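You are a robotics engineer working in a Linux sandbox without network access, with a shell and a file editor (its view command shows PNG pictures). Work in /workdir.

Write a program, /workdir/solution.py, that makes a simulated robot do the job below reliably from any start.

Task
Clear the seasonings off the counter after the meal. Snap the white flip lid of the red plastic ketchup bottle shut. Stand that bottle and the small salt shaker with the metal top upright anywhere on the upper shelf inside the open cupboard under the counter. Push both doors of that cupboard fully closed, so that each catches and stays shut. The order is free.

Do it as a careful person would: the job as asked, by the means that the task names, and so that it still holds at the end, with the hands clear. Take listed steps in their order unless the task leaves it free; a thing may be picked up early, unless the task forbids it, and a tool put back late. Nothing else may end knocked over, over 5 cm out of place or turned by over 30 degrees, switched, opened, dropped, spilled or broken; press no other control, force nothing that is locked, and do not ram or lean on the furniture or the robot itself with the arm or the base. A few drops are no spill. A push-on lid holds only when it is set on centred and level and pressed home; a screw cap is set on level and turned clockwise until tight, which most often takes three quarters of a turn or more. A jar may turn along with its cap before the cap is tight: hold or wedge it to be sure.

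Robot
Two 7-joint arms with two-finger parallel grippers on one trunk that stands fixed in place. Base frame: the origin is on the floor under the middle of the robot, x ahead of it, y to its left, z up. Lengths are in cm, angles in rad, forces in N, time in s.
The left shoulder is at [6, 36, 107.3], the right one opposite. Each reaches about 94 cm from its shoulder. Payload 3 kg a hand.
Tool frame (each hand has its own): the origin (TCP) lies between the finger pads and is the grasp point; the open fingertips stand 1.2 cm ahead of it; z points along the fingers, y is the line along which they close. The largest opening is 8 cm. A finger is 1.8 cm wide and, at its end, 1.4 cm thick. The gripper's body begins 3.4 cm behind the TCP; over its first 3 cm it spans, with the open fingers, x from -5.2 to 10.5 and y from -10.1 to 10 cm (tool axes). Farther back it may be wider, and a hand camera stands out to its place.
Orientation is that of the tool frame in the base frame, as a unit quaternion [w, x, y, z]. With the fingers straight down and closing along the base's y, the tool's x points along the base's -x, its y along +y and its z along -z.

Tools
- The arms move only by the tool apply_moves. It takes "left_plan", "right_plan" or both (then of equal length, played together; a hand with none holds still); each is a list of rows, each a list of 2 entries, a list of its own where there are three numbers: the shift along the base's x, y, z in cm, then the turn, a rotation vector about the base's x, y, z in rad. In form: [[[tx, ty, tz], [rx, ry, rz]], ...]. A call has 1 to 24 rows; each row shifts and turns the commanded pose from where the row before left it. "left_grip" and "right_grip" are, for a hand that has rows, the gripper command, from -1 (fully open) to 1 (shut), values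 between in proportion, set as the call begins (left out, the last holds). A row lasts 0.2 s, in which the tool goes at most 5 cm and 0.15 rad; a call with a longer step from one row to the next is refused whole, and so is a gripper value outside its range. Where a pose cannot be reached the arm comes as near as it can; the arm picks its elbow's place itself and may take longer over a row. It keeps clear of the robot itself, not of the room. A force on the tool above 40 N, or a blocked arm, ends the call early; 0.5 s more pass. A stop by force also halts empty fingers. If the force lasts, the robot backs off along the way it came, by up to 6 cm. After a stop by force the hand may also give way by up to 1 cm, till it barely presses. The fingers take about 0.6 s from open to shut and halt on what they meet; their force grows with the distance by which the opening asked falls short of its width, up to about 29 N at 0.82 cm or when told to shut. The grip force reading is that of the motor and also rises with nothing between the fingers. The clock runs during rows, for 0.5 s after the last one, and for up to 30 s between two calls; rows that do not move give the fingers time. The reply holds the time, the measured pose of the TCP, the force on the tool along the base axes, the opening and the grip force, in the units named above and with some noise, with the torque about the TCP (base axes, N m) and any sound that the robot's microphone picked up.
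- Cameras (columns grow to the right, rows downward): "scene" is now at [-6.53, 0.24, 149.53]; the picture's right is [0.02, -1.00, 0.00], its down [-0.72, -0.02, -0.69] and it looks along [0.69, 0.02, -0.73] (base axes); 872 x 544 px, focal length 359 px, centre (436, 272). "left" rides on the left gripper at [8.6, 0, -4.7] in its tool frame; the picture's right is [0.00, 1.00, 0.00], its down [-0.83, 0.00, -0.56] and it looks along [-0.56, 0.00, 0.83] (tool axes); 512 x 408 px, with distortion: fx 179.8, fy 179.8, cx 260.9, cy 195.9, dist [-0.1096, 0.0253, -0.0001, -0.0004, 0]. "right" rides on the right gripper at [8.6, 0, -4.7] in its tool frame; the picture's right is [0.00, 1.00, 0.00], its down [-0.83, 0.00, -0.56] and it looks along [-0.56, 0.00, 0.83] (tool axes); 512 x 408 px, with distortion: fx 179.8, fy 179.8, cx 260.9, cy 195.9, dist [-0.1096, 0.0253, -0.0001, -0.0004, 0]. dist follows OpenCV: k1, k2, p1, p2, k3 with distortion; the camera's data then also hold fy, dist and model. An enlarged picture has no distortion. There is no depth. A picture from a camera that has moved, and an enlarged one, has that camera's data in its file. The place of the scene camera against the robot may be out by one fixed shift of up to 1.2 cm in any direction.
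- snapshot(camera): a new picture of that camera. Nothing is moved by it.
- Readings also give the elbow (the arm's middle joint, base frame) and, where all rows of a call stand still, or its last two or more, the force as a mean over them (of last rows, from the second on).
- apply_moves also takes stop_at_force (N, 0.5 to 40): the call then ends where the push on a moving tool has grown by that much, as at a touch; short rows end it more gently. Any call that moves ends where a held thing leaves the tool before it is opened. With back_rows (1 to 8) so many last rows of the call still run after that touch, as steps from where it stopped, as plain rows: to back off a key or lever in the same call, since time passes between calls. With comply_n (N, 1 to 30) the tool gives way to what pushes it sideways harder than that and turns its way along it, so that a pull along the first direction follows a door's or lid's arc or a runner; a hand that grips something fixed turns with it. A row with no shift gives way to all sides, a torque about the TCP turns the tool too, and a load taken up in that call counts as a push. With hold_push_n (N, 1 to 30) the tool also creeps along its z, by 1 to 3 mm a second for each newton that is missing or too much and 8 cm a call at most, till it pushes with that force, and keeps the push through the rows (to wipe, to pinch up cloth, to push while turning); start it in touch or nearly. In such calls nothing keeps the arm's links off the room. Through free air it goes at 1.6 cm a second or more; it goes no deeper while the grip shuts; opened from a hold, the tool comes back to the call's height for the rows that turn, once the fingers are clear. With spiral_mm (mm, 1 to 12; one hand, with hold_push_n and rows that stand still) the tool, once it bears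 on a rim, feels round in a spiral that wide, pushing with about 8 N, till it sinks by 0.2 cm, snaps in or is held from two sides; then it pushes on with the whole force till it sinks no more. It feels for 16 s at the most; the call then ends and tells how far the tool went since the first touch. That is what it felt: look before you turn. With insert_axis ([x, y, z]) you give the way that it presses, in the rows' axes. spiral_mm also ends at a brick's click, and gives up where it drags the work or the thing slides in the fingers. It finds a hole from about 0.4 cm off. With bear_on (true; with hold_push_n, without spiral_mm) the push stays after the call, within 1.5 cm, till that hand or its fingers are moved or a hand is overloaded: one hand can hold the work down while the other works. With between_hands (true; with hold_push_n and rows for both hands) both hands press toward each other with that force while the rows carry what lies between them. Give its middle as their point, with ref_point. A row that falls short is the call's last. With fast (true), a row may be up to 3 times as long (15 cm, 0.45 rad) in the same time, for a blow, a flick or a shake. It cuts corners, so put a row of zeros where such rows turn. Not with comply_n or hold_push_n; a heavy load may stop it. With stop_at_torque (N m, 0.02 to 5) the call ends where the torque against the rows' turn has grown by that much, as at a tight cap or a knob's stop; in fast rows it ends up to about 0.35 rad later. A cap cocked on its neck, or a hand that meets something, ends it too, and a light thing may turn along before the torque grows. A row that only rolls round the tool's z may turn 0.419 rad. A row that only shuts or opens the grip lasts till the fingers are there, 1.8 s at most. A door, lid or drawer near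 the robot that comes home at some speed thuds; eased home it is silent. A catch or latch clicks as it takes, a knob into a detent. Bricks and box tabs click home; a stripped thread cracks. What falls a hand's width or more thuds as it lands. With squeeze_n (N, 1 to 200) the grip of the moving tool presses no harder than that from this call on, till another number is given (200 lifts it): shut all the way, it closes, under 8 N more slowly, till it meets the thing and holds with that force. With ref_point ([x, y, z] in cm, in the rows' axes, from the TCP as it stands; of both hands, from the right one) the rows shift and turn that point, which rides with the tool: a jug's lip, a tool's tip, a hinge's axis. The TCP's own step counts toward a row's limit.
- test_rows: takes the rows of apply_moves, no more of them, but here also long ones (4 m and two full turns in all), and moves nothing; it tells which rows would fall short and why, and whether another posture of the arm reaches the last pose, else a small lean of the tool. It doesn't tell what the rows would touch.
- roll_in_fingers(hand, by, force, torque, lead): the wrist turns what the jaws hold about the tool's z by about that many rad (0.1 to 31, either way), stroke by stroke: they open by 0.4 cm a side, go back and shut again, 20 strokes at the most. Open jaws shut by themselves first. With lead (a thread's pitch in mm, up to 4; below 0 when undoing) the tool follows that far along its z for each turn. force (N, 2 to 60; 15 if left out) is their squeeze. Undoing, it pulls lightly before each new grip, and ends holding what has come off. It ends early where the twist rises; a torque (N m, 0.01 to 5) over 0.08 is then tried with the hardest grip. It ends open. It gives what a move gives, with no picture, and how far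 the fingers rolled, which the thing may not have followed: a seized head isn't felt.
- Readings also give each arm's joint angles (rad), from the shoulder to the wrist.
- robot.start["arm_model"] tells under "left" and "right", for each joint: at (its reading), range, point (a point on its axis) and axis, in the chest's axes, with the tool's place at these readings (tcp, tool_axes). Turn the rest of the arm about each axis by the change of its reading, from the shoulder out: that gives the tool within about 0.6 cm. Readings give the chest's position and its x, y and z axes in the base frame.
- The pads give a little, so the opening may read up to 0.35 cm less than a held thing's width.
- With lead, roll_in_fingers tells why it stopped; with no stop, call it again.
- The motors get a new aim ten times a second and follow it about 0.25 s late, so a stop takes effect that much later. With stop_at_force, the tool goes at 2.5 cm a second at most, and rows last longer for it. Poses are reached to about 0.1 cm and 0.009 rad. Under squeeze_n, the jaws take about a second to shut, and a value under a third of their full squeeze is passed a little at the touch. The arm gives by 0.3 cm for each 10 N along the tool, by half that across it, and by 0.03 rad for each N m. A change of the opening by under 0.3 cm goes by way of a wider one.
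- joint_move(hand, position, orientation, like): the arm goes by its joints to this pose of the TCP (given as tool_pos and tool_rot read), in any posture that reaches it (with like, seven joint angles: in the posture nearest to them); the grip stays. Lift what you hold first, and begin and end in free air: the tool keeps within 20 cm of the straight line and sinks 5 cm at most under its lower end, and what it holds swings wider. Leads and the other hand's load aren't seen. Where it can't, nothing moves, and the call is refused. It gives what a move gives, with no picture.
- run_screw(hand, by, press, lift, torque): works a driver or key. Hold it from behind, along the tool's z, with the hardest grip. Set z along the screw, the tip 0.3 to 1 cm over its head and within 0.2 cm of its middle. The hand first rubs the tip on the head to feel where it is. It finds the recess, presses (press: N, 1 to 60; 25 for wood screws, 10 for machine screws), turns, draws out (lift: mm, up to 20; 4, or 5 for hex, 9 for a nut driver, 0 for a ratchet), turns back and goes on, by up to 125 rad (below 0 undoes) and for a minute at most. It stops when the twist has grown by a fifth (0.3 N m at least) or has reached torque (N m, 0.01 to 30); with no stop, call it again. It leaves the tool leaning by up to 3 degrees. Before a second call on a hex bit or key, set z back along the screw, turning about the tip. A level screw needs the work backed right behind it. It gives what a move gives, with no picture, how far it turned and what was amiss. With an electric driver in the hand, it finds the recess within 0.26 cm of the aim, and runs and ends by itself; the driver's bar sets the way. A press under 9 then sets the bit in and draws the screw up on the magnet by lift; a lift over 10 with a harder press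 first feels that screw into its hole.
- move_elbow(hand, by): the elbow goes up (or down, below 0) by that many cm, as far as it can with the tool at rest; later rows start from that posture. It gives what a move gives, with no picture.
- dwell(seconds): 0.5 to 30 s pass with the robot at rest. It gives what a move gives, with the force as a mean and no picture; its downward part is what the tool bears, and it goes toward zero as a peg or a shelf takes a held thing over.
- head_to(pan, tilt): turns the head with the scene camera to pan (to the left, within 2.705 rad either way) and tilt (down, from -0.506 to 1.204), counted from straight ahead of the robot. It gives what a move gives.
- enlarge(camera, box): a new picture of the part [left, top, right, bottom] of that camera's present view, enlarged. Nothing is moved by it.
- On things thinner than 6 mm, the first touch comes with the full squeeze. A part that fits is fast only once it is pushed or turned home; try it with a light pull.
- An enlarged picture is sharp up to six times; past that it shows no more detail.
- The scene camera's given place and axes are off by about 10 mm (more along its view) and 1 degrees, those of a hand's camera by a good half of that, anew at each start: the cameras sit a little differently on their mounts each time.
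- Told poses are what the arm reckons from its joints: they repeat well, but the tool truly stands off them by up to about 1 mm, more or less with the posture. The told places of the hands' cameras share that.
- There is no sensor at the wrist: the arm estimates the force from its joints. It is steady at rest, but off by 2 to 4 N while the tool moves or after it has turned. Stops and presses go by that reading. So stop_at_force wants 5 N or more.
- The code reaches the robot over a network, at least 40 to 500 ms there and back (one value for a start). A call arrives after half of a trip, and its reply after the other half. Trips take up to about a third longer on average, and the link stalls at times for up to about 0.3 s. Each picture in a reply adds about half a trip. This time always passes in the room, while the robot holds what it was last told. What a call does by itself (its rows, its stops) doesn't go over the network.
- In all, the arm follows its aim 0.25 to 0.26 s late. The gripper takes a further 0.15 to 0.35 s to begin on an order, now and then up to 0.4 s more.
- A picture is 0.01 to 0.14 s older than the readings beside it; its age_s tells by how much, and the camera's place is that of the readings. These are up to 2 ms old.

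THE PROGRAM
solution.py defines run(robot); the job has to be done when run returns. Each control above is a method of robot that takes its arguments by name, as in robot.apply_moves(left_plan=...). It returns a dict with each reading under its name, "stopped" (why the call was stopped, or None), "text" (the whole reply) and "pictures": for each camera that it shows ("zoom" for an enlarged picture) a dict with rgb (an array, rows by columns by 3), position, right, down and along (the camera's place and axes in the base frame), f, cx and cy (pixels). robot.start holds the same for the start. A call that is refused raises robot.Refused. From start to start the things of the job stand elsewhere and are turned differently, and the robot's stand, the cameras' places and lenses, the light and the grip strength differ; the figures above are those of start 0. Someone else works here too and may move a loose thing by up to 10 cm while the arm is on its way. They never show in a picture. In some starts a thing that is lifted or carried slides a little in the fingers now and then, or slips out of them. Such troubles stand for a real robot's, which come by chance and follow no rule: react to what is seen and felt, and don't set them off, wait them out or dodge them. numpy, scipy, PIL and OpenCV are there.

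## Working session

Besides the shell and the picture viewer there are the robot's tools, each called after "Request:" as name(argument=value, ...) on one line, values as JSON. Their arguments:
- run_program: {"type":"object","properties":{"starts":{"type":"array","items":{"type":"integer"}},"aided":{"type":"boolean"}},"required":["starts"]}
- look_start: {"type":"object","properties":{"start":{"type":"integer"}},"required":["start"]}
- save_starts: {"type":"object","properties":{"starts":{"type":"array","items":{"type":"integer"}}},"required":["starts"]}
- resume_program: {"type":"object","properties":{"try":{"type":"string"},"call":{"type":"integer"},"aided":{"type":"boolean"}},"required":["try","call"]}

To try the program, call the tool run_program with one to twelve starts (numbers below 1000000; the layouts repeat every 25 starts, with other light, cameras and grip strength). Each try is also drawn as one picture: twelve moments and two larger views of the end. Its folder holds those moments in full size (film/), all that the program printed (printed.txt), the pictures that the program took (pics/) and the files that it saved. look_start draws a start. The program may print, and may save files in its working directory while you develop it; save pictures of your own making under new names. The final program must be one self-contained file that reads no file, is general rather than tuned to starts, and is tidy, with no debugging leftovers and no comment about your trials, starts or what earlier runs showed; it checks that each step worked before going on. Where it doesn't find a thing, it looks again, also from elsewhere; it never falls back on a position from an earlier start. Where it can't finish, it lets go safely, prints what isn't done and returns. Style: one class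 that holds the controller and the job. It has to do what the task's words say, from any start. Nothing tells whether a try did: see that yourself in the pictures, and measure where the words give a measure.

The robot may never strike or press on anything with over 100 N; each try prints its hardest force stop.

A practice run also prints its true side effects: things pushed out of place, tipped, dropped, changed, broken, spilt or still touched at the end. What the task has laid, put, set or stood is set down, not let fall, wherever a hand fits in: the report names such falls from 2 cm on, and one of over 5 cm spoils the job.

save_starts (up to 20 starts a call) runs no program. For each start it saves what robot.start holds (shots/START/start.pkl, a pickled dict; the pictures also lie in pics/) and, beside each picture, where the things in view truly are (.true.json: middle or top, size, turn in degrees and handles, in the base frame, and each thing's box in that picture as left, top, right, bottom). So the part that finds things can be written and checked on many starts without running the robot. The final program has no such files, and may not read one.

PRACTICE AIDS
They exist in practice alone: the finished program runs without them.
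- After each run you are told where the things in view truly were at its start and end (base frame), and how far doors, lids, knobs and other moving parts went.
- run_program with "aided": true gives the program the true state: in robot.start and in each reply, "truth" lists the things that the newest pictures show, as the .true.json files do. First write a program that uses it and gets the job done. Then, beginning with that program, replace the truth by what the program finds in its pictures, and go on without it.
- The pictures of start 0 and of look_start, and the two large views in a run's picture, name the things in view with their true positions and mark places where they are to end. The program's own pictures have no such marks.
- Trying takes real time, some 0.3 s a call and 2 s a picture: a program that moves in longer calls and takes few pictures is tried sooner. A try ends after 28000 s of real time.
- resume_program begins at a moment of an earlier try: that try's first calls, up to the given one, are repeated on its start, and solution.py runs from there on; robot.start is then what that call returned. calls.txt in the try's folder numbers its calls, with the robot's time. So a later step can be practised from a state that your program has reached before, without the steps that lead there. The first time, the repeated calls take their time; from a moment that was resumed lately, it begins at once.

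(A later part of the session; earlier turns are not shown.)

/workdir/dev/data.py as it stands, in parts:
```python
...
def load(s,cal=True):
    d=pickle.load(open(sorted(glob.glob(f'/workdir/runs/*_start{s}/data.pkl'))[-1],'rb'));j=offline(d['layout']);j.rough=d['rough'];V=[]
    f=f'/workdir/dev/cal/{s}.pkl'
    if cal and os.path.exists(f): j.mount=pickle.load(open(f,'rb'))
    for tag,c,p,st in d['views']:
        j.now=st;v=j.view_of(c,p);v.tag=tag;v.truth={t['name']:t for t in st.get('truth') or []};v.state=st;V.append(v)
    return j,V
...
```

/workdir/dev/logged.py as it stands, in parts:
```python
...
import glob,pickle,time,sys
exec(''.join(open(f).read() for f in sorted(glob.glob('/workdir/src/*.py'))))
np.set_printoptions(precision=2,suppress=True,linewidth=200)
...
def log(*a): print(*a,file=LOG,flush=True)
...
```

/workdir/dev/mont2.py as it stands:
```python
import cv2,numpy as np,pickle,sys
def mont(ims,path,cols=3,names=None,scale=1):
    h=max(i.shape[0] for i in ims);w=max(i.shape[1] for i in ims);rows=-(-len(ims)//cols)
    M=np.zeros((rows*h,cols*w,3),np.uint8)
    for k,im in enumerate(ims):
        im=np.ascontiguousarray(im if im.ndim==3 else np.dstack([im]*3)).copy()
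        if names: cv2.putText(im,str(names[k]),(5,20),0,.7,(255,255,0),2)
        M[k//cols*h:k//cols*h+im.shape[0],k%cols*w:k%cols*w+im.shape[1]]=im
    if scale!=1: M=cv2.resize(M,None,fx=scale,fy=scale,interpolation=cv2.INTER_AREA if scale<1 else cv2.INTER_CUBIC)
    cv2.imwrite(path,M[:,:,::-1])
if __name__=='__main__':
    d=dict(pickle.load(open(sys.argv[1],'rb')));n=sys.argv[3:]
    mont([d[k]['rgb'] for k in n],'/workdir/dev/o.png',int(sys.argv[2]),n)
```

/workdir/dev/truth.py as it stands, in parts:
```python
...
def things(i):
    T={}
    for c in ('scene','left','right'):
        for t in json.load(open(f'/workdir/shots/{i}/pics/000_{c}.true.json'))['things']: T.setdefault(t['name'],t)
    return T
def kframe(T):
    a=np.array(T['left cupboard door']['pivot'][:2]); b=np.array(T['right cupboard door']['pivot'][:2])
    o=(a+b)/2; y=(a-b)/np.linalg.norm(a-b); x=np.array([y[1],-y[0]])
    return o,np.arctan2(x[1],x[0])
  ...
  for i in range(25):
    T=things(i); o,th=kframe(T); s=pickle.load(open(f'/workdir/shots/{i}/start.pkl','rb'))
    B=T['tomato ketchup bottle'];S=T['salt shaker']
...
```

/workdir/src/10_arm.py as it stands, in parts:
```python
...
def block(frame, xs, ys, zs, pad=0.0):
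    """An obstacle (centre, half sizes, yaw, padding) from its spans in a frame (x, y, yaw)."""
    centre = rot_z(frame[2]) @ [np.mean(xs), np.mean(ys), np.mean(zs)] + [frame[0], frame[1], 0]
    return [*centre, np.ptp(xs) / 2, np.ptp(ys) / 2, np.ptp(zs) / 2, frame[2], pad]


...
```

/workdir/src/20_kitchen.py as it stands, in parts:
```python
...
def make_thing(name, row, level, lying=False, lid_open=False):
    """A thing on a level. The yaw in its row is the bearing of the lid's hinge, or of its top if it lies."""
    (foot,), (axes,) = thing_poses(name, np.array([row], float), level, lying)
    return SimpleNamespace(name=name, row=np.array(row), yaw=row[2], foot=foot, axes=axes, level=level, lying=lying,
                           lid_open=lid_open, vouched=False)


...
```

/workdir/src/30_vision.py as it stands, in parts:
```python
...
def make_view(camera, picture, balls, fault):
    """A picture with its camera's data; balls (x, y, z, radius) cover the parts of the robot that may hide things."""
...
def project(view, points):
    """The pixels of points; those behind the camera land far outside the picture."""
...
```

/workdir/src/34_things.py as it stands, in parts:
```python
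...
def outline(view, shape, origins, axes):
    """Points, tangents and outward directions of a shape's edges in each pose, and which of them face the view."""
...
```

Request:
run_program(starts=[202])

```text
start 202: the program ran to its end; ended at 327 s after 149 calls; force stops 0; side effects: none; picture: runs/017_start202/film.png
truly, at the start (base frame, cm): tomato ketchup bottle flip lid middle [80.0, -17.0, 113.0], turned to 100.0 degrees (shut 0.0, open 150.0); tomato ketchup bottle middle [81.9, -19.0, 101.2], turned 43.0 degrees; top cupboard shelf top [91.0, -13.3, 52.3], turned -90.0 degrees; salt shaker middle [73.0, -24.8, 95.8], turned -146.0 degrees; left cupboard door middle [54.3, 10.5, 51.3], turned to 20.0 degrees (shut 0.0, open 108.0); right cupboard door middle [38.5, -58.0, 51.3], turned to 90.0 degrees (shut 0.0, open 108.0)
truly, at the end (base frame, cm): tomato ketchup bottle flip lid middle [71.0, -29.7, 72.3], turned to -0.0 degrees (shut 0.0, open 150.0); tomato ketchup bottle middle [71.0, -29.7, 62.0], turned 37.0 degrees; salt shaker middle [69.9, -43.3, 56.7], turned 156.0 degrees; left cupboard door middle [62.2, 9.5, 51.3], turned to -0.0 degrees (shut 0.0, open 108.0); right cupboard door middle [62.2, -36.1, 51.3], turned to -0.0 degrees (shut 0.0, open 108.0)
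truly, parts that move: tomato ketchup bottle flip lid turns from 0 (shut) to 150 (open) degrees: 100 at the start, -0 to 100 on the way, -0 at the end; left cupboard door turns from 0 (shut) to 108 (open) degrees: 20 at the start, -0 to 20 on the way, -0 at the end; right cupboard door turns from 0 (shut) to 108 (open) degrees: 90 at the start, -0 to 90 on the way, -0 at the end; kitchen scale tare button slides from 0 (shut) to 2 (open) mm: -0 at the start, -0 to -0 on the way, -0 at the end
The job is done.
```

View /workdir/runs/017_start202/film.png

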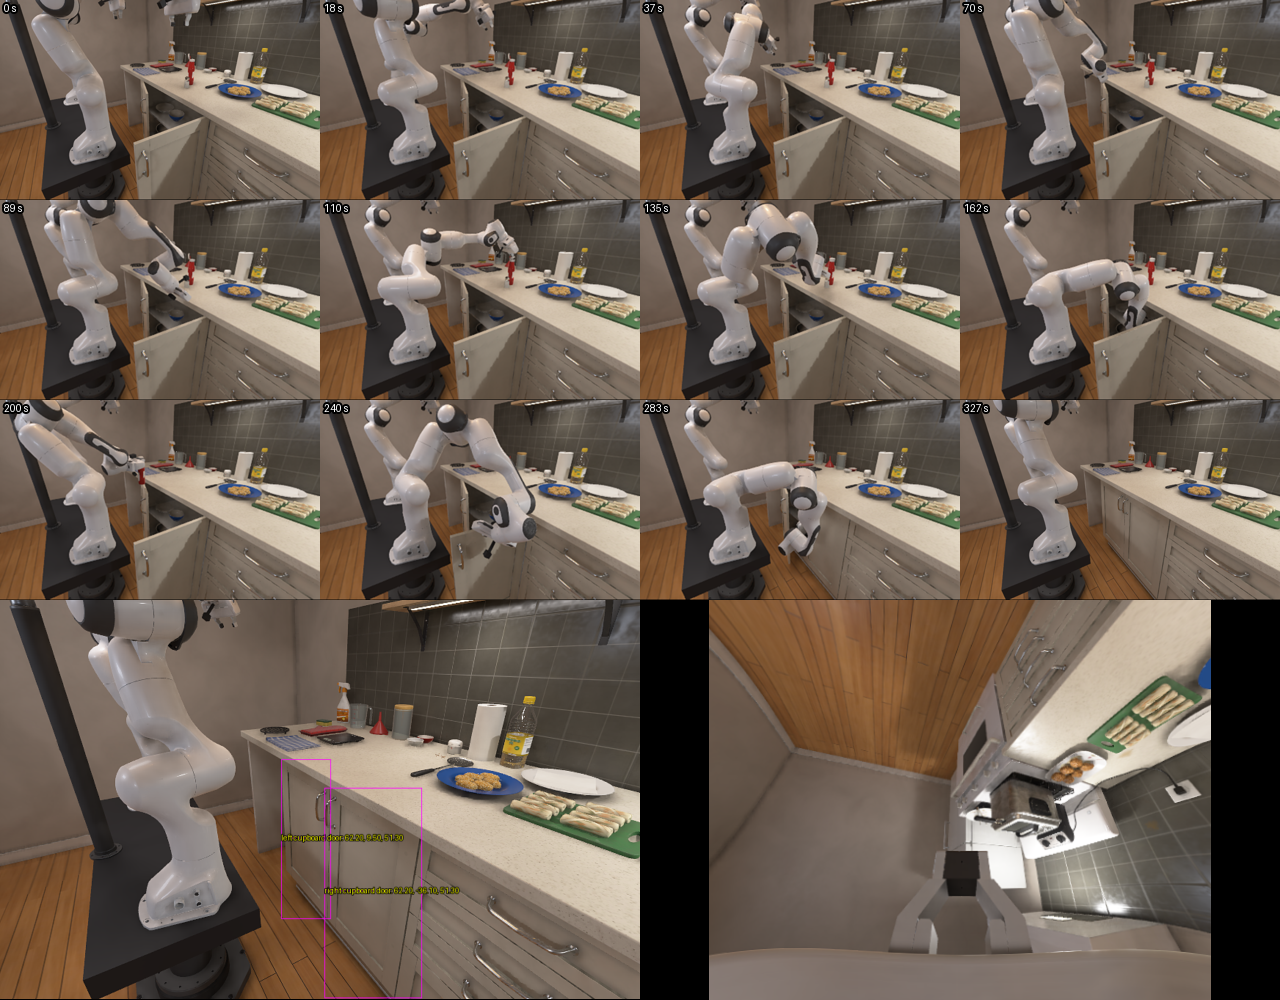

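```bash
cd /workdir && grep -v -E '^ *[0-9.]+ (joint|apply)|PIC' runs/017_start202/log.txt | cut -c1-220; grep -E 'click|thud' runs/017_start202/log.txt | cut -c1-200
```

```text
== look over the kitchen 0
   FIND bottle ly0 n6 fit 0.19 ev 93 at [ 81.96 -18.77   2.48]
   FIND bottle ly1 n6 fit 0.15 ev 47 at [94.8  48.38  0.16]
   CHECK bottle ly0 z91 fit 0.35 ev 28 d [-0.16 -0.19 -0.12]
   FOUND bottle [ 81.86 -18.83] yaw 49 91.4 lying False lid True vouched False
   FIND shaker ly0 n6 fit 0.09 ev 42 at [ 72.94 -24.71   0.  ]
   FIND shaker ly1 n6 fit 0.05 ev 21 at [85.83 22.99  4.68]
   CHECK shaker ly0 z91 fit 0.27 ev 20 d [0.15 0.2  0.  ]
   FOUND shaker [ 73.07 -24.58] yaw -90 91.4 lying False lid False vouched False
   KITCHEN [ 61.22 -13.06   0.  ] [19.89 90.94] {'left': array([ 0.62,  0.29, -0.13,  0.  , -0.01, -0.  ]), 'right': array([ 0.23, -0.16,  0.26, -0.01, -0.  , -0.01])}
== snap the lid shut 30
   CHECK bottle ly0 z91 fit 0.34 ev 28 d [ 0.31 -0.15 -0.06]
   FIND bottle ly0 n1 fit 0.35 ev 29 at [ 82.23 -19.    -0.84]
   CHECK bottle ly0 z91 fit 0.24 ev 15 d [ 0.23 -0.15 -0.07]
   FIND bottle ly0 n1 fit 0.24 ev 15 at [ 82.1  -19.     2.32]
== put the bottle and the shaker on the shelf 32
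   CHECK shaker ly0 z91 fit 0.12 ev 8 d [ 0.14 -0.29  0.  ]
   CHECK shaker ly0 z52 fit 0.14 ev 9 d [-0.05 -0.    0.  ]
== put the bottle on the shelf 43
   CHECK bottle ly0 z91 fit 0.40 ev 18 d [-0.04 -0.02 -0.09]
   FIND bottle ly0 n1 fit 0.39 ev 19 at [ 81.77 -18.85   2.26]
   CHECK bottle ly0 z52 fit 0.41 ev 19 d [ 0.2  -0.06 -0.06]
   FIND bottle ly0 n1 fit 0.39 ev 18 at [ 70.42 -29.32   1.88]
== shut the right door 53
== shut the left door 58
== clear the left hand 60
== clear the right hand 60
CPU 61
 113.3 apply r p[81.98, -19.11, 113.43] gap 0.0 F[0.1, -0.7, 2.8] click stopped in row 14 (right hand): the force on the tool changed by as mu | 
 280.9 apply r p[59.77, -28.93, 64.41] gap 0.0 F[-1.6, -1.1, -0.2] click stopped in row 17 (right hand): the force on the tool changed by as mu | 
 315.3 apply r p[59.71, 5.59, 73.19] gap 0.0 F[-1.3, 0.7, 2.2] click stopped in row 15 (right hand): the force on the tool changed by as mu | 
```

```bash
cd /workdir && cat solution.py && cat > dev/sum.py <<'E'
import sys,glob,re
for d in sorted(glob.glob(f'/workdir/runs/{sys.argv[1]}_start*')):
    L=open(d+'/log.txt').read().split('\n');out=[]
    for l in L:
        if l.startswith('=='): out.append('|'+''.join(w[0] for w in l.split()[1:-1]))
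        elif 'CHECK' in l: w=l.split();out.append(w[1][0]+('L' if w[2]=='ly1' else '')+w[5][1:].replace('.',''))
        elif 'FOUND' in l: out.append('F')
        elif 'TROUBLE' in l: out.append('!!'+l[22:90])
        elif 'DOORS' in l or l.startswith('CPU'): out.append(l.strip())
        elif 'thud' in l: out.append('THUD')
    print(d.split('start')[-1],' '.join(out))
E
```

```text
exec(open('/workdir/dev/logged.py').read())
```

Request:
run_program(starts=[200,201,203,204,205,206,207,208,209,210,211,212])

```text
start 200: the program did not end by itself; ended at 37 s after 25 calls; force stops 0; side effects: none; picture: runs/018_start200/film.png
truly, at the start (base frame, cm): tomato ketchup bottle flip lid middle [82.9, 4.6, 113.0], turned to 100.0 degrees (shut 0.0, open 150.0); tomato ketchup bottle middle [80.8, 6.3, 101.2], turned -129.0 degrees; salt shaker middle [71.5, 33.0, 95.8], turned 22.0 degrees; left cupboard door middle [64.3, 40.5, 51.3], turned to 20.0 degrees (shut 0.0, open 108.0); right cupboard door middle [48.5, -28.0, 51.3], turned to 90.0 degrees (shut 0.0, open 108.0)
truly, at the end (base frame, cm): tomato ketchup bottle flip lid middle [82.9, 4.6, 113.0], turned to 100.0 degrees (shut 0.0, open 150.0); tomato ketchup bottle middle [80.8, 6.3, 101.2], turned -129.0 degrees; salt shaker middle [71.5, 33.0, 95.8], turned 22.0 degrees; left cupboard door middle [64.3, 40.5, 51.3], turned to 20.0 degrees (shut 0.0, open 108.0); right cupboard door middle [48.5, -28.0, 51.3], turned to 90.0 degrees (shut 0.0, open 108.0)
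truly, parts that move: tomato ketchup bottle flip lid turns from 0 (shut) to 150 (open) degrees: 100 at the start, 100 to 100 on the way, 100 at the end; left cupboard door turns from 0 (shut) to 108 (open) degrees: 20 at the start, 20 to 20 on the way, 20 at the end; right cupboard door turns from 0 (shut) to 108 (open) degrees: 90 at the start, 90 to 90 on the way, 90 at the end; kitchen scale tare button slides from 0 (shut) to 2 (open) mm: -0 at the start, -0 to -0 on the way, -0 at the end

start 201: the program ran to its end; ended at 369 s after 164 calls; force stops 0; side effects: none; picture: runs/018_start201/film.png
truly, at the start (base frame, cm): tomato ketchup bottle flip lid middle [72.6, 33.8, 113.0], turned to 100.0 degrees (shut 0.0, open 150.0); tomato ketchup bottle middle [74.7, 32.0, 101.2], turned 48.0 degrees; salt shaker middle [82.9, 24.9, 95.8], turned -16.0 degrees; left cupboard door middle [38.0, 24.7, 51.3], turned to 20.0 degrees (shut 0.0, open 108.0); right cupboard door middle [75.3, -35.0, 51.3], turned to 90.0 degrees (shut 0.0, open 108.0)
truly, at the end (base frame, cm): tomato ketchup bottle flip lid middle [79.8, 8.0, 72.3], turned to -0.0 degrees (shut 0.0, open 150.0); tomato ketchup bottle middle [79.7, 8.0, 62.0], turned 138.0 degrees; top cupboard shelf top [80.8, 33.7, 52.3], turned -45.0 degrees; salt shaker middle [70.7, 13.1, 56.7], turned -30.0 degrees; left cupboard door middle [44.3, 29.5, 51.3], turned to -0.0 degrees (shut 0.0, open 108.0); right cupboard door middle [76.6, -2.8, 51.3], turned to -0.0 degrees (shut 0.0, open 108.0)
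truly, parts that move: tomato ketchup bottle flip lid turns from 0 (shut) to 150 (open) degrees: 100 at the start, -0 to 100 on the way, -0 at the end; left cupboard door turns from 0 (shut) to 108 (open) degrees: 20 at the start, -0 to 45.4 on the way, -0 at the end; right cupboard door turns from 0 (shut) to 108 (open) degrees: 90 at the start, -0 to 90 on the way, -0 at the end; kitchen scale tare button slides from 0 (shut) to 2 (open) mm: -0 at the start, -0 to -0 on the way, -0 at the end; dial turns from 0 (shut) to 355 (open) degrees: 0 at the start, 0 to 0 on the way, 0 at the end
The job is done.

start 203: the program ran to its end; ended at 359 s after 135 calls; force stops 0; side effects: none; picture: runs/018_start203/film.png
truly, at the start (base frame, cm): tomato ketchup bottle flip lid middle [89.7, 13.0, 113.0], turned to 100.0 degrees (shut 0.0, open 150.0); tomato ketchup bottle middle [87.1, 13.6, 101.2], turned -104.0 degrees; top cupboard shelf top [96.0, 21.7, 52.3], turned -90.0 degrees; salt shaker middle [96.6, 20.2, 95.8], turned -144.0 degrees; left cupboard door middle [59.3, 45.5, 51.3], turned to 20.0 degrees (shut 0.0, open 108.0); right cupboard door middle [43.5, -23.0, 51.3], turned to 90.0 degrees (shut 0.0, open 108.0)
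truly, at the end (base frame, cm): tomato ketchup bottle flip lid middle [75.9, -7.0, 72.3], turned to -0.0 degrees (shut 0.0, open 150.0); tomato ketchup bottle middle [76.0, -7.0, 62.0], turned -125.0 degrees; top cupboard shelf top [96.0, 21.7, 52.3], turned -90.0 degrees; salt shaker middle [74.1, 16.7, 56.7], turned -87.0 degrees; left cupboard door middle [67.2, 44.5, 51.3], turned to -0.0 degrees (shut 0.0, open 108.0); right cupboard door middle [67.2, -1.1, 51.3], turned to -0.0 degrees (shut 0.0, open 108.0)
truly, parts that move: tomato ketchup bottle flip lid turns from 0 (shut) to 150 (open) degrees: 100 at the start, -0 to 100 on the way, -0 at the end; left cupboard door turns from 0 (shut) to 108 (open) degrees: 20 at the start, -0 to 20 on the way, -0 at the end; right cupboard door turns from 0 (shut) to 108 (open) degrees: 90 at the start, -0 to 90 on the way, -0 at the end; kitchen scale tare button slides from 0 (shut) to 2 (open) mm: -0 at the start, -0 to -0 on the way, -0 at the end; dial turns from 0 (shut) to 355 (open) degrees: 0 at the start, 0 to 0 on the way, 0 at the end
Trouble while trying to snap the lid shut: the left hand did not arrive (None)
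The job is done.

start 204: the program ran to its end; ended at 397 s after 161 calls; force stops 0; side effects: none; picture: runs/018_start204/film.png
truly, at the start (base frame, cm): tomato ketchup bottle flip lid middle [83.2, 48.9, 113.0], turned to 100.0 degrees (shut 0.0, open 150.0); tomato ketchup bottle middle [85.8, 48.4, 101.2], turned 78.0 degrees; salt shaker middle [76.8, 42.9, 95.8], turned 116.0 degrees; left cupboard door middle [45.1, 31.7, 51.3], turned to 20.0 degrees (shut 0.0, open 108.0); right cupboard door middle [82.4, -27.9, 51.3], turned to 90.0 degrees (shut 0.0, open 108.0)
truly, at the end (base frame, cm): tomato ketchup bottle flip lid middle [84.1, 17.5, 72.3], turned to -0.0 degrees (shut 0.0, open 150.0); tomato ketchup bottle middle [84.0, 17.5, 62.0], turned 79.0 degrees; salt shaker middle [75.5, 22.0, 56.7], turned 133.0 degrees; left cupboard door middle [51.4, 36.5, 51.3], turned to -0.0 degrees (shut 0.0, open 108.0); right cupboard door middle [83.6, 4.3, 51.3], turned to -0.0 degrees (shut 0.0, open 108.0)
truly, parts that move: tomato ketchup bottle flip lid turns from 0 (shut) to 150 (open) degrees: 100 at the start, -0 to 100 on the way, -0 at the end; left cupboard door turns from 0 (shut) to 108 (open) degrees: 20 at the start, -0 to 45.8 on the way, -0 at the end; right cupboard door turns from 0 (shut) to 108 (open) degrees: 90 at the start, -0 to 90 on the way, -0 at the end; kitchen scale tare button slides from 0 (shut) to 2 (open) mm: -0 at the start, -0 to -0 on the way, -0 at the end; dial turns from 0 (shut) to 355 (open) degrees: 0 at the start, 0 to 0 on the way, 0 at the end
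Trouble while trying to snap the lid shut: the left hand did not arrive (None)
Trouble while trying to put the bottle on the shelf: the bottle is not seen where it should be
The job is done.

start 205: the program ran to its end; ended at 339 s after 136 calls; force stops 0; side effects: none; picture: runs/018_start205/film.png
truly, at the start (base frame, cm): tomato ketchup bottle flip lid middle [59.1, -0.9, 113.0], turned to 100.0 degrees (shut 0.0, open 150.0); tomato ketchup bottle middle [61.4, -2.4, 101.2], turned 57.0 degrees; salt shaker middle [81.3, -10.9, 95.8], turned -7.0 degrees; left cupboard door middle [54.3, 10.5, 51.3], turned to 20.0 degrees (shut 0.0, open 108.0); right cupboard door middle [38.5, -58.0, 51.3], turned to 90.0 degrees (shut 0.0, open 108.0)
truly, at the end (base frame, cm): tomato ketchup bottle flip lid middle [70.7, -29.3, 72.3], turned to -0.0 degrees (shut 0.0, open 150.0); tomato ketchup bottle middle [70.7, -29.3, 62.0], turned 40.0 degrees; salt shaker middle [69.7, -43.7, 56.7], turned -88.0 degrees; left cupboard door middle [62.2, 9.5, 51.3], turned to -0.0 degrees (shut 0.0, open 108.0); right cupboard door middle [62.2, -36.1, 51.3], turned to -0.0 degrees (shut 0.0, open 108.0)
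truly, parts that move: tomato ketchup bottle flip lid turns from 0 (shut) to 150 (open) degrees: 100 at the start, -0 to 100 on the way, -0 at the end; left cupboard door turns from 0 (shut) to 108 (open) degrees: 20 at the start, -0 to 20 on the way, -0 at the end; right cupboard door turns from 0 (shut) to 108 (open) degrees: 90 at the start, -0 to 90 on the way, -0 at the end; kitchen scale tare button slides from 0 (shut) to 2 (open) mm: -0 at the start, -0 to -0 on the way, -0 at the end; top drawer slides from 0 (shut) to 475 (open) mm: 0 at the start, 0 to 0 on the way, 0 at the end
Trouble while trying to put the bottle on the shelf: no route for the right arm
The job is done.

start 206: the program ran to its end; ended at 332 s after 138 calls; force stops 0; side effects: none; picture: runs/018_start206/film.png
truly, at the start (base frame, cm): tomato ketchup bottle flip lid middle [85.0, 6.7, 113.0], turned to 100.0 degrees (shut 0.0, open 150.0); tomato ketchup bottle middle [83.7, 9.1, 101.2], turned -151.0 degrees; top cupboard shelf top [96.0, 11.7, 52.3], turned -90.0 degrees; salt shaker middle [83.6, 23.3, 95.8], turned 56.0 degrees; left cupboard door middle [59.3, 35.5, 51.3], turned to 20.0 degrees (shut 0.0, open 108.0); right cupboard door middle [43.5, -33.0, 51.3], turned to 90.0 degrees (shut 0.0, open 108.0)
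truly, at the end (base frame, cm): tomato ketchup bottle flip lid middle [76.0, -13.8, 72.3], turned to -0.0 degrees (shut 0.0, open 150.0); tomato ketchup bottle middle [76.0, -13.9, 62.0], turned 127.0 degrees; top cupboard shelf top [96.0, 11.7, 52.3], turned -90.0 degrees; salt shaker middle [73.9, 4.0, 56.7], turned 105.0 degrees; left cupboard door middle [67.2, 34.5, 51.3], turned to -0.0 degrees (shut 0.0, open 108.0); right cupboard door middle [67.2, -11.1, 51.3], turned to -0.0 degrees (shut 0.0, open 108.0)
truly, parts that move: tomato ketchup bottle flip lid turns from 0 (shut) to 150 (open) degrees: 100 at the start, -0 to 100 on the way, -0 at the end; left cupboard door turns from 0 (shut) to 108 (open) degrees: 20 at the start, -0 to 20 on the way, -0 at the end; right cupboard door turns from 0 (shut) to 108 (open) degrees: 90 at the start, -0 to 90 on the way, -0 at the end; kitchen scale tare button slides from 0 (shut) to 2 (open) mm: -0 at the start, -0 to -0 on the way, -0 at the end
Trouble while trying to snap the lid shut: the bottle is not seen where it should be
The job is done.

start 207: the program ran to its end; ended at 385 s after 175 calls; force stops 0; side effects: none; picture: runs/018_start207/film.png
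truly, at the start (base frame, cm): tomato ketchup bottle flip lid middle [85.3, -63.7, 113.0], turned to 100.0 degrees (shut 0.0, open 150.0); tomato ketchup bottle middle [83.2, -61.9, 101.2], turned -131.0 degrees; top cupboard shelf top [90.3, -73.7, 52.3], turned -135.0 degrees; salt shaker middle [65.8, -73.6, 95.8], turned 33.0 degrees; left cupboard door middle [81.2, -31.0, 51.3], turned to 20.0 degrees (shut 0.0, open 108.0); right cupboard door middle [21.6, -68.2, 51.3], turned to 90.0 degrees (shut 0.0, open 108.0)
truly, at the end (base frame, cm): tomato ketchup bottle flip lid middle [56.1, -82.7, 72.3], turned to -0.0 degrees (shut 0.0, open 150.0); tomato ketchup bottle middle [56.1, -82.8, 62.0], turned -164.0 degrees; salt shaker middle [62.2, -70.5, 56.7], turned 12.0 degrees; left cupboard door middle [86.0, -37.3, 51.3], turned to -0.0 degrees (shut 0.0, open 108.0); right cupboard door middle [23.1, -66.9, 51.3], turned to 85.0 degrees (shut 0.0, open 108.0)
truly, parts that move: tomato ketchup bottle flip lid turns from 0 (shut) to 150 (open) degrees: 100 at the start, -0 to 100 on the way, -0 at the end; left cupboard door turns from 0 (shut) to 108 (open) degrees: 20 at the start, -0 to 20 on the way, -0 at the end; right cupboard door turns from 0 (shut) to 108 (open) degrees: 90 at the start, 85 to 90 on the way, 85 at the end; kitchen scale tare button slides from 0 (shut) to 2 (open) mm: -0 at the start, -0 to -0 on the way, -0 at the end
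Trouble while trying to snap the lid shut: the right hand did not arrive (None)
Trouble while trying to shut the right door: the right door is blocked at 86 degrees
Trouble while trying to shut the right door: the right door did not click into its catch
Trouble while trying to shut the right door: the right door is blocked at 83 degrees
Not done: shut the right door

start 208: the program ran to its end; ended at 330 s after 151 calls; force stops 0; side effects: none; picture: runs/018_start208/film.png
truly, at the start (base frame, cm): tomato ketchup bottle flip lid middle [82.1, 3.0, 113.0], turned to 100.0 degrees (shut 0.0, open 150.0); tomato ketchup bottle middle [79.5, 2.3, 101.2], turned -75.0 degrees; salt shaker middle [91.5, -28.9, 95.8], turned -166.0 degrees; left cupboard door middle [64.3, 0.5, 51.3], turned to 20.0 degrees (shut 0.0, open 108.0); right cupboard door middle [48.5, -68.0, 51.3], turned to 90.0 degrees (shut 0.0, open 108.0)
truly, at the end (base frame, cm): tomato ketchup bottle flip lid middle [81.8, -42.2, 72.3], turned to -0.0 degrees (shut 0.0, open 150.0); tomato ketchup bottle middle [81.8, -42.2, 62.0], turned -108.0 degrees; salt shaker middle [78.9, -57.1, 56.7], turned 175.0 degrees; left cupboard door middle [72.2, -0.5, 51.3], turned to -0.0 degrees (shut 0.0, open 108.0); right cupboard door middle [72.2, -46.1, 51.3], turned to -0.0 degrees (shut 0.0, open 108.0)
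truly, parts that move: tomato ketchup bottle flip lid turns from 0 (shut) to 150 (open) degrees: 100 at the start, -0 to 100 on the way, -0 at the end; left cupboard door turns from 0 (shut) to 108 (open) degrees: 20 at the start, -0 to 20 on the way, -0 at the end; right cupboard door turns from 0 (shut) to 108 (open) degrees: 90 at the start, -0 to 90 on the way, -0 at the end; kitchen scale tare button slides from 0 (shut) to 2 (open) mm: -0 at the start, -0 to -0 on the way, -0 at the end; second drawer slides from 0 (shut) to 475 (open) mm: 0 at the start, 0 to 0 on the way, 0 at the end
Trouble while trying to snap the lid shut: the bottle is not seen where it should be
The job is done.

start 209: the program ran to its end; ended at 370 s after 140 calls; force stops 0; side effects: none; picture: runs/018_start209/film.png
truly, at the start (base frame, cm): tomato ketchup bottle flip lid middle [71.1, 58.7, 113.0], turned to 100.0 degrees (shut 0.0, open 150.0); tomato ketchup bottle middle [70.8, 61.4, 101.2], turned -173.0 degrees; top cupboard shelf top [73.8, 83.2, 52.3], turned -45.0 degrees; salt shaker middle [61.2, 77.4, 95.8], turned -157.0 degrees; left cupboard door middle [31.0, 74.2, 51.3], turned to 20.0 degrees (shut 0.0, open 108.0); right cupboard door middle [68.2, 14.5, 51.3], turned to 90.0 degrees (shut 0.0, open 108.0)
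truly, at the end (base frame, cm): tomato ketchup bottle flip lid middle [72.4, 56.0, 72.3], turned to -0.0 degrees (shut 0.0, open 150.0); tomato ketchup bottle middle [72.4, 56.0, 62.0], turned -170.0 degrees; top cupboard shelf top [73.8, 83.2, 52.3], turned -45.0 degrees; salt shaker middle [63.8, 62.3, 56.7], turned -101.0 degrees; left cupboard door middle [37.3, 79.0, 51.3], turned to -0.0 degrees (shut 0.0, open 108.0); right cupboard door middle [69.5, 46.7, 51.3], turned to -0.0 degrees (shut 0.0, open 108.0)
truly, parts that move: tomato ketchup bottle flip lid turns from 0 (shut) to 150 (open) degrees: 100 at the start, -0 to 100 on the way, -0 at the end; left cupboard door turns from 0 (shut) to 108 (open) degrees: 20 at the start, -0 to 20 on the way, -0 at the end; right cupboard door turns from 0 (shut) to 108 (open) degrees: 90 at the start, -0 to 90 on the way, -0 at the end; kitchen scale tare button slides from 0 (shut) to 2 (open) mm: -0 at the start, -0 to -0 on the way, -0 at the end
Trouble while trying to put the bottle and the shaker on the shelf: the left hand did not arrive (stopped in row 17 (left hand): the held thing left the tool; the commanded pose is now the measured one)
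The job is done.

start 210: the program ran to its end; ended at 310 s after 132 calls; force stops 0; side effects: none; picture: runs/018_start210/film.png
truly, at the start (base frame, cm): tomato ketchup bottle flip lid middle [67.5, 7.6, 113.0], turned to 100.0 degrees (shut 0.0, open 150.0); tomato ketchup bottle middle [68.5, 10.1, 101.2], turned 159.0 degrees; salt shaker middle [65.6, 19.3, 95.8], turned 73.0 degrees; left cupboard door middle [59.3, 45.5, 51.3], turned to 20.0 degrees (shut 0.0, open 108.0); right cupboard door middle [43.5, -23.0, 51.3], turned to 90.0 degrees (shut 0.0, open 108.0)
truly, at the end (base frame, cm): tomato ketchup bottle flip lid middle [76.2, 3.2, 72.3], turned to -0.0 degrees (shut 0.0, open 150.0); tomato ketchup bottle middle [76.3, 3.2, 62.0], turned -87.0 degrees; salt shaker middle [73.9, 13.5, 56.7], turned -154.0 degrees; left cupboard door middle [67.2, 44.5, 51.3], turned to -0.0 degrees (shut 0.0, open 108.0); right cupboard door middle [67.2, -1.1, 51.3], turned to -0.0 degrees (shut 0.0, open 108.0)
truly, parts that move: tomato ketchup bottle flip lid turns from 0 (shut) to 150 (open) degrees: 100 at the start, -0 to 100 on the way, -0 at the end; left cupboard door turns from 0 (shut) to 108 (open) degrees: 20 at the start, -0 to 20 on the way, -0 at the end; right cupboard door turns from 0 (shut) to 108 (open) degrees: 90 at the start, -0 to 90 on the way, -0 at the end; kitchen scale tare button slides from 0 (shut) to 2 (open) mm: -0 at the start, -0 to -0 on the way, -0 at the end
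The job is done.

start 211: the program ran to its end; ended at 397 s after 154 calls; force stops 0; side effects: none; picture: runs/018_start211/film.png
truly, at the start (base frame, cm): tomato ketchup bottle flip lid middle [81.0, 36.9, 113.0], turned to 100.0 degrees (shut 0.0, open 150.0); tomato ketchup bottle middle [81.1, 39.7, 101.2], turned 178.0 degrees; salt shaker middle [60.7, 26.1, 95.8], turned 72.0 degrees; left cupboard door middle [45.1, 24.7, 51.3], turned to 20.0 degrees (shut 0.0, open 108.0); right cupboard door middle [82.4, -35.0, 51.3], turned to 90.0 degrees (shut 0.0, open 108.0); tea towel middle [38.1, 53.6, 91.7], its own corners [[41.2, 37.2, 91.5], [41.7, 37.5, 91.7], [40.9, 38.2, 91.8], [40.6, 38.2, 91.9]], 26% lying open
truly, at the end (base frame, cm): tomato ketchup bottle flip lid middle [83.7, 12.3, 72.3], turned to -0.0 degrees (shut 0.0, open 150.0); tomato ketchup bottle middle [83.7, 12.2, 62.0], turned 118.0 degrees; salt shaker middle [72.7, 16.5, 56.7], turned 44.0 degrees; left cupboard door middle [51.4, 29.5, 51.3], turned to -0.0 degrees (shut 0.0, open 108.0); right cupboard door middle [83.6, -2.8, 51.3], turned to -0.0 degrees (shut 0.0, open 108.0)
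truly, parts that move: tomato ketchup bottle flip lid turns from 0 (shut) to 150 (open) degrees: 100 at the start, -0 to 100 on the way, -0 at the end; left cupboard door turns from 0 (shut) to 108 (open) degrees: 20 at the start, -0 to 54.7 on the way, -0 at the end; right cupboard door turns from 0 (shut) to 108 (open) degrees: 90 at the start, -0 to 90 on the way, -0 at the end; kitchen scale tare button slides from 0 (shut) to 2 (open) mm: -0 at the start, -0 to -0 on the way, -0 at the end; dial turns from 0 (shut) to 355 (open) degrees: 0 at the start, 0 to 0 on the way, 0 at the end
Trouble while trying to put the bottle on the shelf: the bottle is not seen where it should be
The job is done.

start 212: the program ran to its end; ended at 315 s after 148 calls; force stops 0; side effects: none; picture: runs/018_start212/film.png
truly, at the start (base frame, cm): tomato ketchup bottle flip lid middle [92.1, 24.6, 113.0], turned to 100.0 degrees (shut 0.0, open 150.0); tomato ketchup bottle middle [92.1, 21.9, 101.2], turned 0.0 degrees; salt shaker middle [79.4, 27.5, 95.8], turned -104.0 degrees; left cupboard door middle [59.4, 55.5, 51.3], turned to 20.0 degrees (shut 0.0, open 108.0); right cupboard door middle [43.5, -13.0, 51.3], turned to 90.0 degrees (shut 0.0, open 108.0)
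truly, at the end (base frame, cm): tomato ketchup bottle flip lid middle [74.6, 10.8, 72.3], turned to -0.0 degrees (shut 0.0, open 150.0); tomato ketchup bottle middle [74.6, 10.8, 62.0], turned 60.0 degrees; top cupboard shelf top [96.0, 31.7, 52.3], turned -90.0 degrees; salt shaker middle [74.0, 22.0, 56.7], turned -64.0 degrees; left cupboard door middle [67.2, 54.5, 51.3], turned to -0.0 degrees (shut 0.0, open 108.0); right cupboard door middle [67.2, 8.9, 51.3], turned to -0.0 degrees (shut 0.0, open 108.0)
truly, parts that move: tomato ketchup bottle flip lid turns from 0 (shut) to 150 (open) degrees: 100 at the start, -0 to 100 on the way, -0 at the end; left cupboard door turns from 0 (shut) to 108 (open) degrees: 20 at the start, -0 to 20 on the way, -0 at the end; right cupboard door turns from 0 (shut) to 108 (open) degrees: 90 at the start, -0 to 90 on the way, -0 at the end; kitchen scale tare button slides from 0 (shut) to 2 (open) mm: -0 at the start, -0 to -0 on the way, -0 at the end; dial turns from 0 (shut) to 355 (open) degrees: 0 at the start, 0 to 0 on the way, 0 at the end; top drawer slides from 0 (shut) to 475 (open) mm: 0 at the start, 0 to 0 on the way, 0 at the end
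Trouble while trying to snap the lid shut: the left hand did not arrive (None)
Trouble while trying to put the bottle on the shelf: the left hand did not arrive (stopped in row 7 (left hand): the held thing left the tool; the commanded pose is now the measured one)
The job is done.
```

```bash
cd /workdir; python dev/sum.py 018; ls runs/018_start200; tail -5 runs/018_start200/log.txt | cut -c1-200; cat runs/018_start200/printed.txt | tail; tail -3 runs/018_start200/calls.txt | cut -c1-250
```

```text
200 |lotk
201 |lotk b36 F s25 F |stls b28 b20 |ptbatsots s14 s08 |ptbots b18 b25 |strd |stld |ctlh |ctrh CPU 64
203 |lotk b37 F s26 F |stls b18 !!the left hand did not arrive (None)') |ftba b47 F |ptbatsots b35 b39 |ptsots s18 s20 |strd |stld |ctlh |ctrh CPU 61
204 |lotk b30 F s19 F |stls b34 !!the left hand did not arrive (None)') |ftba b39 F |ptbatsots s17 s18 |ptbots b43 b007 !!the bottle is not seen where it should be') |ftba b42 F |strd |stld |ctlh |ctrh CPU 69
205 |lotk b47 F s25 F |stls b26 b39 |ptbatsots s16 s06 |ptbots !!no route for the right arm') |ptbots b34 b37 |strd |stld |ctlh |ctrh CPU 78
206 |lotk b30 F s18 F |stls b17 b00 !!the bottle is not seen where it should be') |ftba b41 F |ptbatsots s16 s14 |ptbots b41 b40 |strd |stld |ctlh |ctrh CPU 66
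207 |lotk b51 F s26 F |stls b28 !!the right hand did not arrive (None)') |ftba b32 F |ptbatsots s15 s11 |ptbots b29 b26 |strd !!the right door is blocked at 86 degrees') |ctd DOORS [30.2 11.4] |stld |strd !!the right door did not click into its catch') |ctd DOORS [ 0.  83.4] |strd !!the right door is blocked at 83 degrees') |ctd DOORS [ 0.  84.4] |ctlh |ctrh CPU 64
208 |lotk b51 F s25 F |stls b40 b22 !!the bottle is not seen where it should be') |ftba b43 F |ptbatsots s22 s09 |ptbots b44 b42 |strd |stld |ctlh |ctrh CPU 63
209 |lotk b45 F s27 F |stls b36 b29 |ptbatsots s14 !!the left hand did not arrive (stopped in row 17 (left hand): the hel |ftsa s17 F |ptbatsots s22 s18 |ptbots b36 b41 |strd |stld |ctlh |ctrh CPU 69
210 |lotk b37 F s23 F |stls b34 b36 |ptbatsots s14 s15 |ptbots b32 b36 |strd |stld |ctlh |ctrh CPU 69
211 |lotk b35 F s24 F |stls b38 b30 |ptbatsots s18 s09 |ptbots b29 b13 !!the bottle is not seen where it should be') |ftba b41 F |strd |stld |ctlh |ctrh CPU 63
212 |lotk b32 F s23 F |stls b17 !!the left hand did not arrive (None)') |ftba b28 F |ptbatsots s10 s16 |ptbots b43 !!the left hand did not arrive (stopped in row 7 (left hand): the held |ftba b31 F |strd |stld |ctlh |ctrh CPU 63
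calls.txt
film
film.png
log.txt
pics
printed.txt
solution.py
  33.5 joint l p[76.26, 34.58, 134.98] gap 7.99 F[-4.6, -0.4, 2.3]   | 
  35.4 joint l p[71.32, 34.51, 134.5] gap 7.99 F[-3.1, -0.9, 3.3]   | 
  37.3 joint l p[67.52, 33.8, 130.0] gap 7.99 F[-0.9, 0.3, 1.6]   | 
   PIC 8 left look_at
   FIND bottle ly0 n6 fit 0.28 ev 142 at [80.72  6.27 -0.62]
23 35.4 s joint_move
24 37.3 s joint_move
25 37.4 s snapshot
```

```bash
cd /workdir && for s in 203 204 207 212; do echo "-- $s"; grep -m1 -B7 'did not arrive (None)' runs/018_start$s/log.txt | cut -c1-170; done
```

```text
-- 203
   PIC 16 left confirm
   CHECK bottle ly0 z91 fit 0.18 ev 5 d [ 0.05  0.02 -0.  ]
   FIND bottle ly0 n1 fit 0.18 ev 7 at [87.61  8.74  0.67]
 116.8 apply l p[92.88, 12.83, 114.45] gap 0.0 F[-2.5, -0.2, -2.5]   | 
 121.8 apply l p[86.69, 13.74, 114.33] gap 0.0 F[0.2, -0.3, -0.9]   | 
 124.8 apply l p[86.44, 13.61, 113.36] gap 0.0 F[-2.0, 1.2, 12.5] click  | 
 126.6 apply l p[86.46, 13.65, 117.5] gap 0.0 F[-1.8, 0.1, -1.4]   | 
TROUBLE RuntimeError('the left hand did not arrive (None)')
-- 204
   PIC 16 left confirm
   CHECK bottle ly0 z91 fit 0.34 ev 28 d [0.06 0.11 0.05]
   FIND bottle ly0 n1 fit 0.34 ev 28 at [85.75 48.39  2.95]
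 114.1 apply l p[79.99, 50.6, 113.7] gap 0.0 F[-1.7, -0.1, 1.7]   | 
 118.4 apply l p[85.54, 48.86, 114.41] gap 0.0 F[-3.2, 1.3, 2.0]   | 
 121.8 apply l p[85.9, 48.27, 113.42] gap 0.0 F[2.3, 0.0, 12.2] click  | 
 123.4 apply l p[85.94, 48.23, 117.47] gap 0.0 F[2.3, -0.9, -0.9]   | 
TROUBLE RuntimeError('the left hand did not arrive (None)')
-- 207
   PIC 16 right confirm
   CHECK bottle ly0 z91 fit 0.28 ev 11 d [0.31 0.36 0.03]
   FIND bottle ly0 n1 fit 0.33 ev 13 at [ 83.28 -61.04   2.2 ]
 100.3 apply r p[86.94, -67.38, 113.22] gap 0.0 F[1.0, 0.8, 1.8]   | 
 104.9 apply r p[83.08, -63.13, 114.11] gap 0.0 F[0.8, -0.6, 1.0]   | 
 108.7 apply r p[82.23, -61.96, 113.22] gap 0.0 F[1.8, -0.5, 13.2] click  | 
 110.1 apply r p[82.27, -61.91, 117.3] gap 0.0 F[0.0, 0.8, -0.9]   | 
TROUBLE RuntimeError('the right hand did not arrive (None)')
-- 212
   PIC 16 left confirm
   CHECK bottle ly0 z91 fit 0.17 ev 11 d [-0.03 -0.01 -0.08]
   FIND bottle ly0 n1 fit 0.17 ev 11 at [91.97 21.88  1.48]
 102.2 apply l p[91.08, 28.25, 113.93] gap 0.0 F[-0.3, -4.0, 0.8]   | 
 106.2 apply l p[92.01, 23.0, 114.42] gap 0.0 F[0.2, -1.9, 0.0]   | 
 110.0 apply l p[91.87, 21.59, 113.42] gap 0.0 F[0.6, 0.3, 10.0] click  | 
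 111.4 apply l p[91.93, 21.62, 117.45] gap 0.0 F[0.0, -1.6, 0.1]   | 
TROUBLE RuntimeError('the left hand did not arrive (None)')
```

```bash
cd /workdir && cat > dev/sim.py <<'E'
"""offline harness"""
import sys,glob,pickle,time,re
sys.path.insert(0,'/workdir/dev')
exec(''.join(open(f).read() for f in sorted(glob.glob('/workdir/src/*.py'))))
from truth import kframe,things
from mont2 import mont
np.set_printoptions(precision=2,suppress=True,linewidth=200)
def true_world(j,T):
    o,th=kframe(T);j.kitchen=np.array([o[0],o[1],th]);j.door={'left door':np.radians(T['left cupboard door']['now']),'right door':np.radians(T['right cupboard door']['now'])}
    B=T['tomato ketchup bottle'];S=T['salt shaker']
    j.where={'bottle':make_thing('bottle',[*B['centre'][:2],np.radians(B['yaw']+90)],COUNTER,lid_open=True),'shaker':make_thing('shaker',[*S['centre'][:2],0],COUNTER)}
    things_=[(17,-36.8,3.8,61.4),(16.5,5.7,7,58.8),(17.6,28.5,10,56)]
    j.clutter=dict(enumerate([block(j.kitchen,(x-r*.6,x+r*.6),(y-r*.6,y+r*.6),(52,t-r*.4),r*.4) for x,y,r,t in things_]+[block(j.kitchen,*b) for b in (((2,23),(36,66),(91,92.5)),((24,48),(35,80),(91,95)),((24,60),(-23,-15),(91,94)),((25,52),(-120,-24),(91,95)))]))
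def offline(i):
    s=pickle.load(open(f'/workdir/shots/{i}/start.pkl','rb'));j=Job(SimpleNamespace(start=s));true_world(j,things(i));return j
def rundir(s): return sorted(glob.glob(f'/workdir/runs/{s}' if '_' in str(s) else f'/workdir/runs/*_start{s}'))[-1]
def replay(s):
    """views of a logged run"""
    d=pickle.load(open(rundir(s)+'/views.pkl','rb'));j=offline(int(rundir(s).split('start')[-1])%25);j.mount=d['mount'];j.true_kitchen=j.kitchen;j.kitchen=d['kitchen'];V=[]
    for what,by,c,p,balls,st in d['views']:
        v=make_view(c,p,balls,j.mount.get(c,np.zeros(6)));v.what,v.by,v.state=what,by,st;V.append(v)
    return j,V
def draw(v,thing,k=1,colour=(0,255,0),im=None):
    im=cv2.resize(v.rgb,None,fx=k,fy=k,interpolation=cv2.INTER_CUBIC) if im is None else im
    for sh in SHAPES[thing.name]:
        P,T,O,S=outline(v,sh,thing.foot[None],thing.axes[None])
        for u in (project(v,P[S])+.5)*k-.5: cv2.circle(im,tuple(np.round(np.clip(u,-99,9999)*8).astype(int)),10,colour,-1,cv2.LINE_AA,3)
    return im
E
for s in 204 206 208 211; do echo "-- $s"; grep -m1 -B7 -A12 'not seen' runs/018_start$s/log.txt | grep -v joint | cut -c1-150; done; grep -n -E 'PIC|DOORS' runs/018_start207/log.txt | tail -10
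```

```text
-- 204
 244.0 apply l p[84.72, 15.45, 73.43] gap 3.88 F[-0.8, 0.5, 3.5]   | 
 247.2 apply l p[84.82, 15.41, 71.05] gap 3.88 F[0.9, 0.6, -1.7]  stopped in row 12 (left hand): the force on the tool changed by as muc | 
 249.1 apply l p[84.75, 15.48, 71.12] gap 8.0 F[1.2, 1.2, -1.8]   | 
 251.2 apply l p[77.33, 12.55, 70.55] gap 8.0 F[3.4, 0.6, -2.7]   | 
   PIC 24 left confirm
   CHECK bottle ly0 z52 fit -0.07 ev -3 d [ 0.05 -0.16 -0.01]
   FIND bottle ly0 n1 fit 0.45 ev 20 at [84.12 17.49 -0.08]
TROUBLE RuntimeError('the bottle is not seen where it should be')
== find the bottle again 56
 254.6 apply l p[69.95, 7.4, 76.44] gap 8.0 F[2.3, -0.5, -2.1]   | 
   PIC 25 left look_at
   PIC 26 left seek
   FIND bottle ly0 n2 fit 0.39 ev 66 at [84.01 17.51  2.97]
   FIND bottle ly1 n2 fit 0.26 ev 46 at [97.16 35.36  0.98]
   PIC 27 left look_at
   PIC 28 left seek
-- 206
  98.9 apply l p[85.63, 3.05, 113.33] gap 0.0 F[-2.3, -4.5, 1.8]   | 
 103.2 apply l p[83.47, 7.5, 114.21] gap 0.0 F[-1.2, -4.5, 2.0]   | 
 107.6 apply l p[82.96, 9.03, 113.23] gap 0.0 F[-0.2, 1.1, 1.1] click stopped in row 17 (left hand): the force on the tool changed by as muc | 
 109.1 apply l p[82.91, 8.98, 118.24] gap 0.0 F[0.2, 1.3, -1.7]   | 
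   PIC 17 left confirm
   CHECK bottle ly0 z91 fit 0.00 ev 0 d [0. 0. 0.]
   FIND bottle ly0 n1 fit 0.05 ev 2 at [83.47 16.36  2.89]
TROUBLE RuntimeError('the bottle is not seen where it should be')
== find the bottle again 31
 111.5 apply l p[82.91, 8.98, 118.21] gap 7.98 F[-0.1, 1.8, -1.5]   | 
 113.6 apply l p[77.12, 6.13, 124.78] gap 7.98 F[0.0, 0.4, -1.9]   | 
   PIC 18 left look_at
   PIC 19 left seek
   FIND bottle ly0 n2 fit 0.35 ev 59 at [83.72  9.17  2.04]
   FIND bottle ly1 n2 fit 0.14 ev 27 at [88.99  4.01  5.48]
   PIC 20 left look_at
-- 208
 116.6 apply l p[85.41, 5.09, 113.34] gap 0.0 F[-3.9, -2.6, 0.6]   | 
 120.8 apply l p[80.55, 3.46, 114.33] gap 0.0 F[-3.7, -2.4, 1.9]   | 
 124.8 apply l p[79.09, 2.96, 113.22] gap 0.0 F[-1.7, 1.6, -0.6] click stopped in row 16 (left hand): the force on the tool changed by as muc | 
 126.2 apply l p[79.09, 2.99, 118.17] gap 0.0 F[0.2, -0.1, -2.9]   | 
   PIC 17 left confirm
   CHECK bottle ly0 z91 fit 0.22 ev 9 d [-0.15 -0.12  0.  ]
   FIND bottle ly0 n1 fit 0.23 ev 13 at [82.47 -5.14  2.39]
TROUBLE RuntimeError('the bottle is not seen where it should be')
== find the bottle again 35
 128.5 apply l p[79.1, 2.99, 118.16] gap 8.0 F[-0.9, 1.0, -1.0]   | 
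 130.9 apply l p[76.66, 10.42, 128.97] gap 8.0 F[1.2, 0.3, -2.9]   | 
   PIC 18 left look_at
   PIC 19 left seek
   FIND bottle ly0 n2 fit 0.34 ev 58 at [79.55  2.45  0.33]
   FIND bottle ly1 n2 fit 0.12 ev 22 at [83.85 -4.03  5.45]
   PIC 20 left look_at
   PIC 21 left seek
-- 211
 223.6 apply l p[82.53, 10.79, 73.55] gap 3.9 F[-1.3, 0.2, 0.1]   | 
 225.0 apply l p[82.56, 10.79, 73.55] gap 3.9 F[0.7, -0.7, 0.1]  stopped in row 3 (left hand): the force on the tool changed by as much | 
 228.3 apply l p[82.48, 10.75, 73.54] gap 7.97 F[0.3, -0.1, 0.2]   | 
 230.3 apply l p[75.69, 6.92, 72.57] gap 7.97 F[0.2, -0.5, 2.1]   | 
   PIC 21 left confirm
   CHECK bottle ly0 z52 fit 0.13 ev 9 d [-0.37  0.23 -0.04]
   FIND bottle ly0 n1 fit 0.31 ev 26 at [83.54 12.04  0.49]
TROUBLE RuntimeError('the bottle is not seen where it should be')
== find the bottle again 51
 233.5 apply l p[68.35, 1.98, 75.86] gap 7.97 F[1.7, 1.2, 0.5]   | 
   PIC 22 left look_at
   PIC 23 left seek
   FIND bottle ly0 n2 fit 0.28 ev 47 at [83.56 12.13  0.51]
   FIND bottle ly1 n2 fit 0.08 ev 15 at [91.26 14.45  0.2 ]
   PIC 24 left look_at
   PIC 25 left seek
141:   PIC 24 right confirm
161:   PIC 25 right look_at
164:   PIC 26 right look_at
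165:   DOORS [30.2 11.4]
192:   PIC 27 right look_at
194:   PIC 28 right look_at
195:   DOORS [ 0.  83.4]
209:   PIC 29 right look_at
213:   PIC 30 right look_at
214:   DOORS [ 0.  84.4]
```

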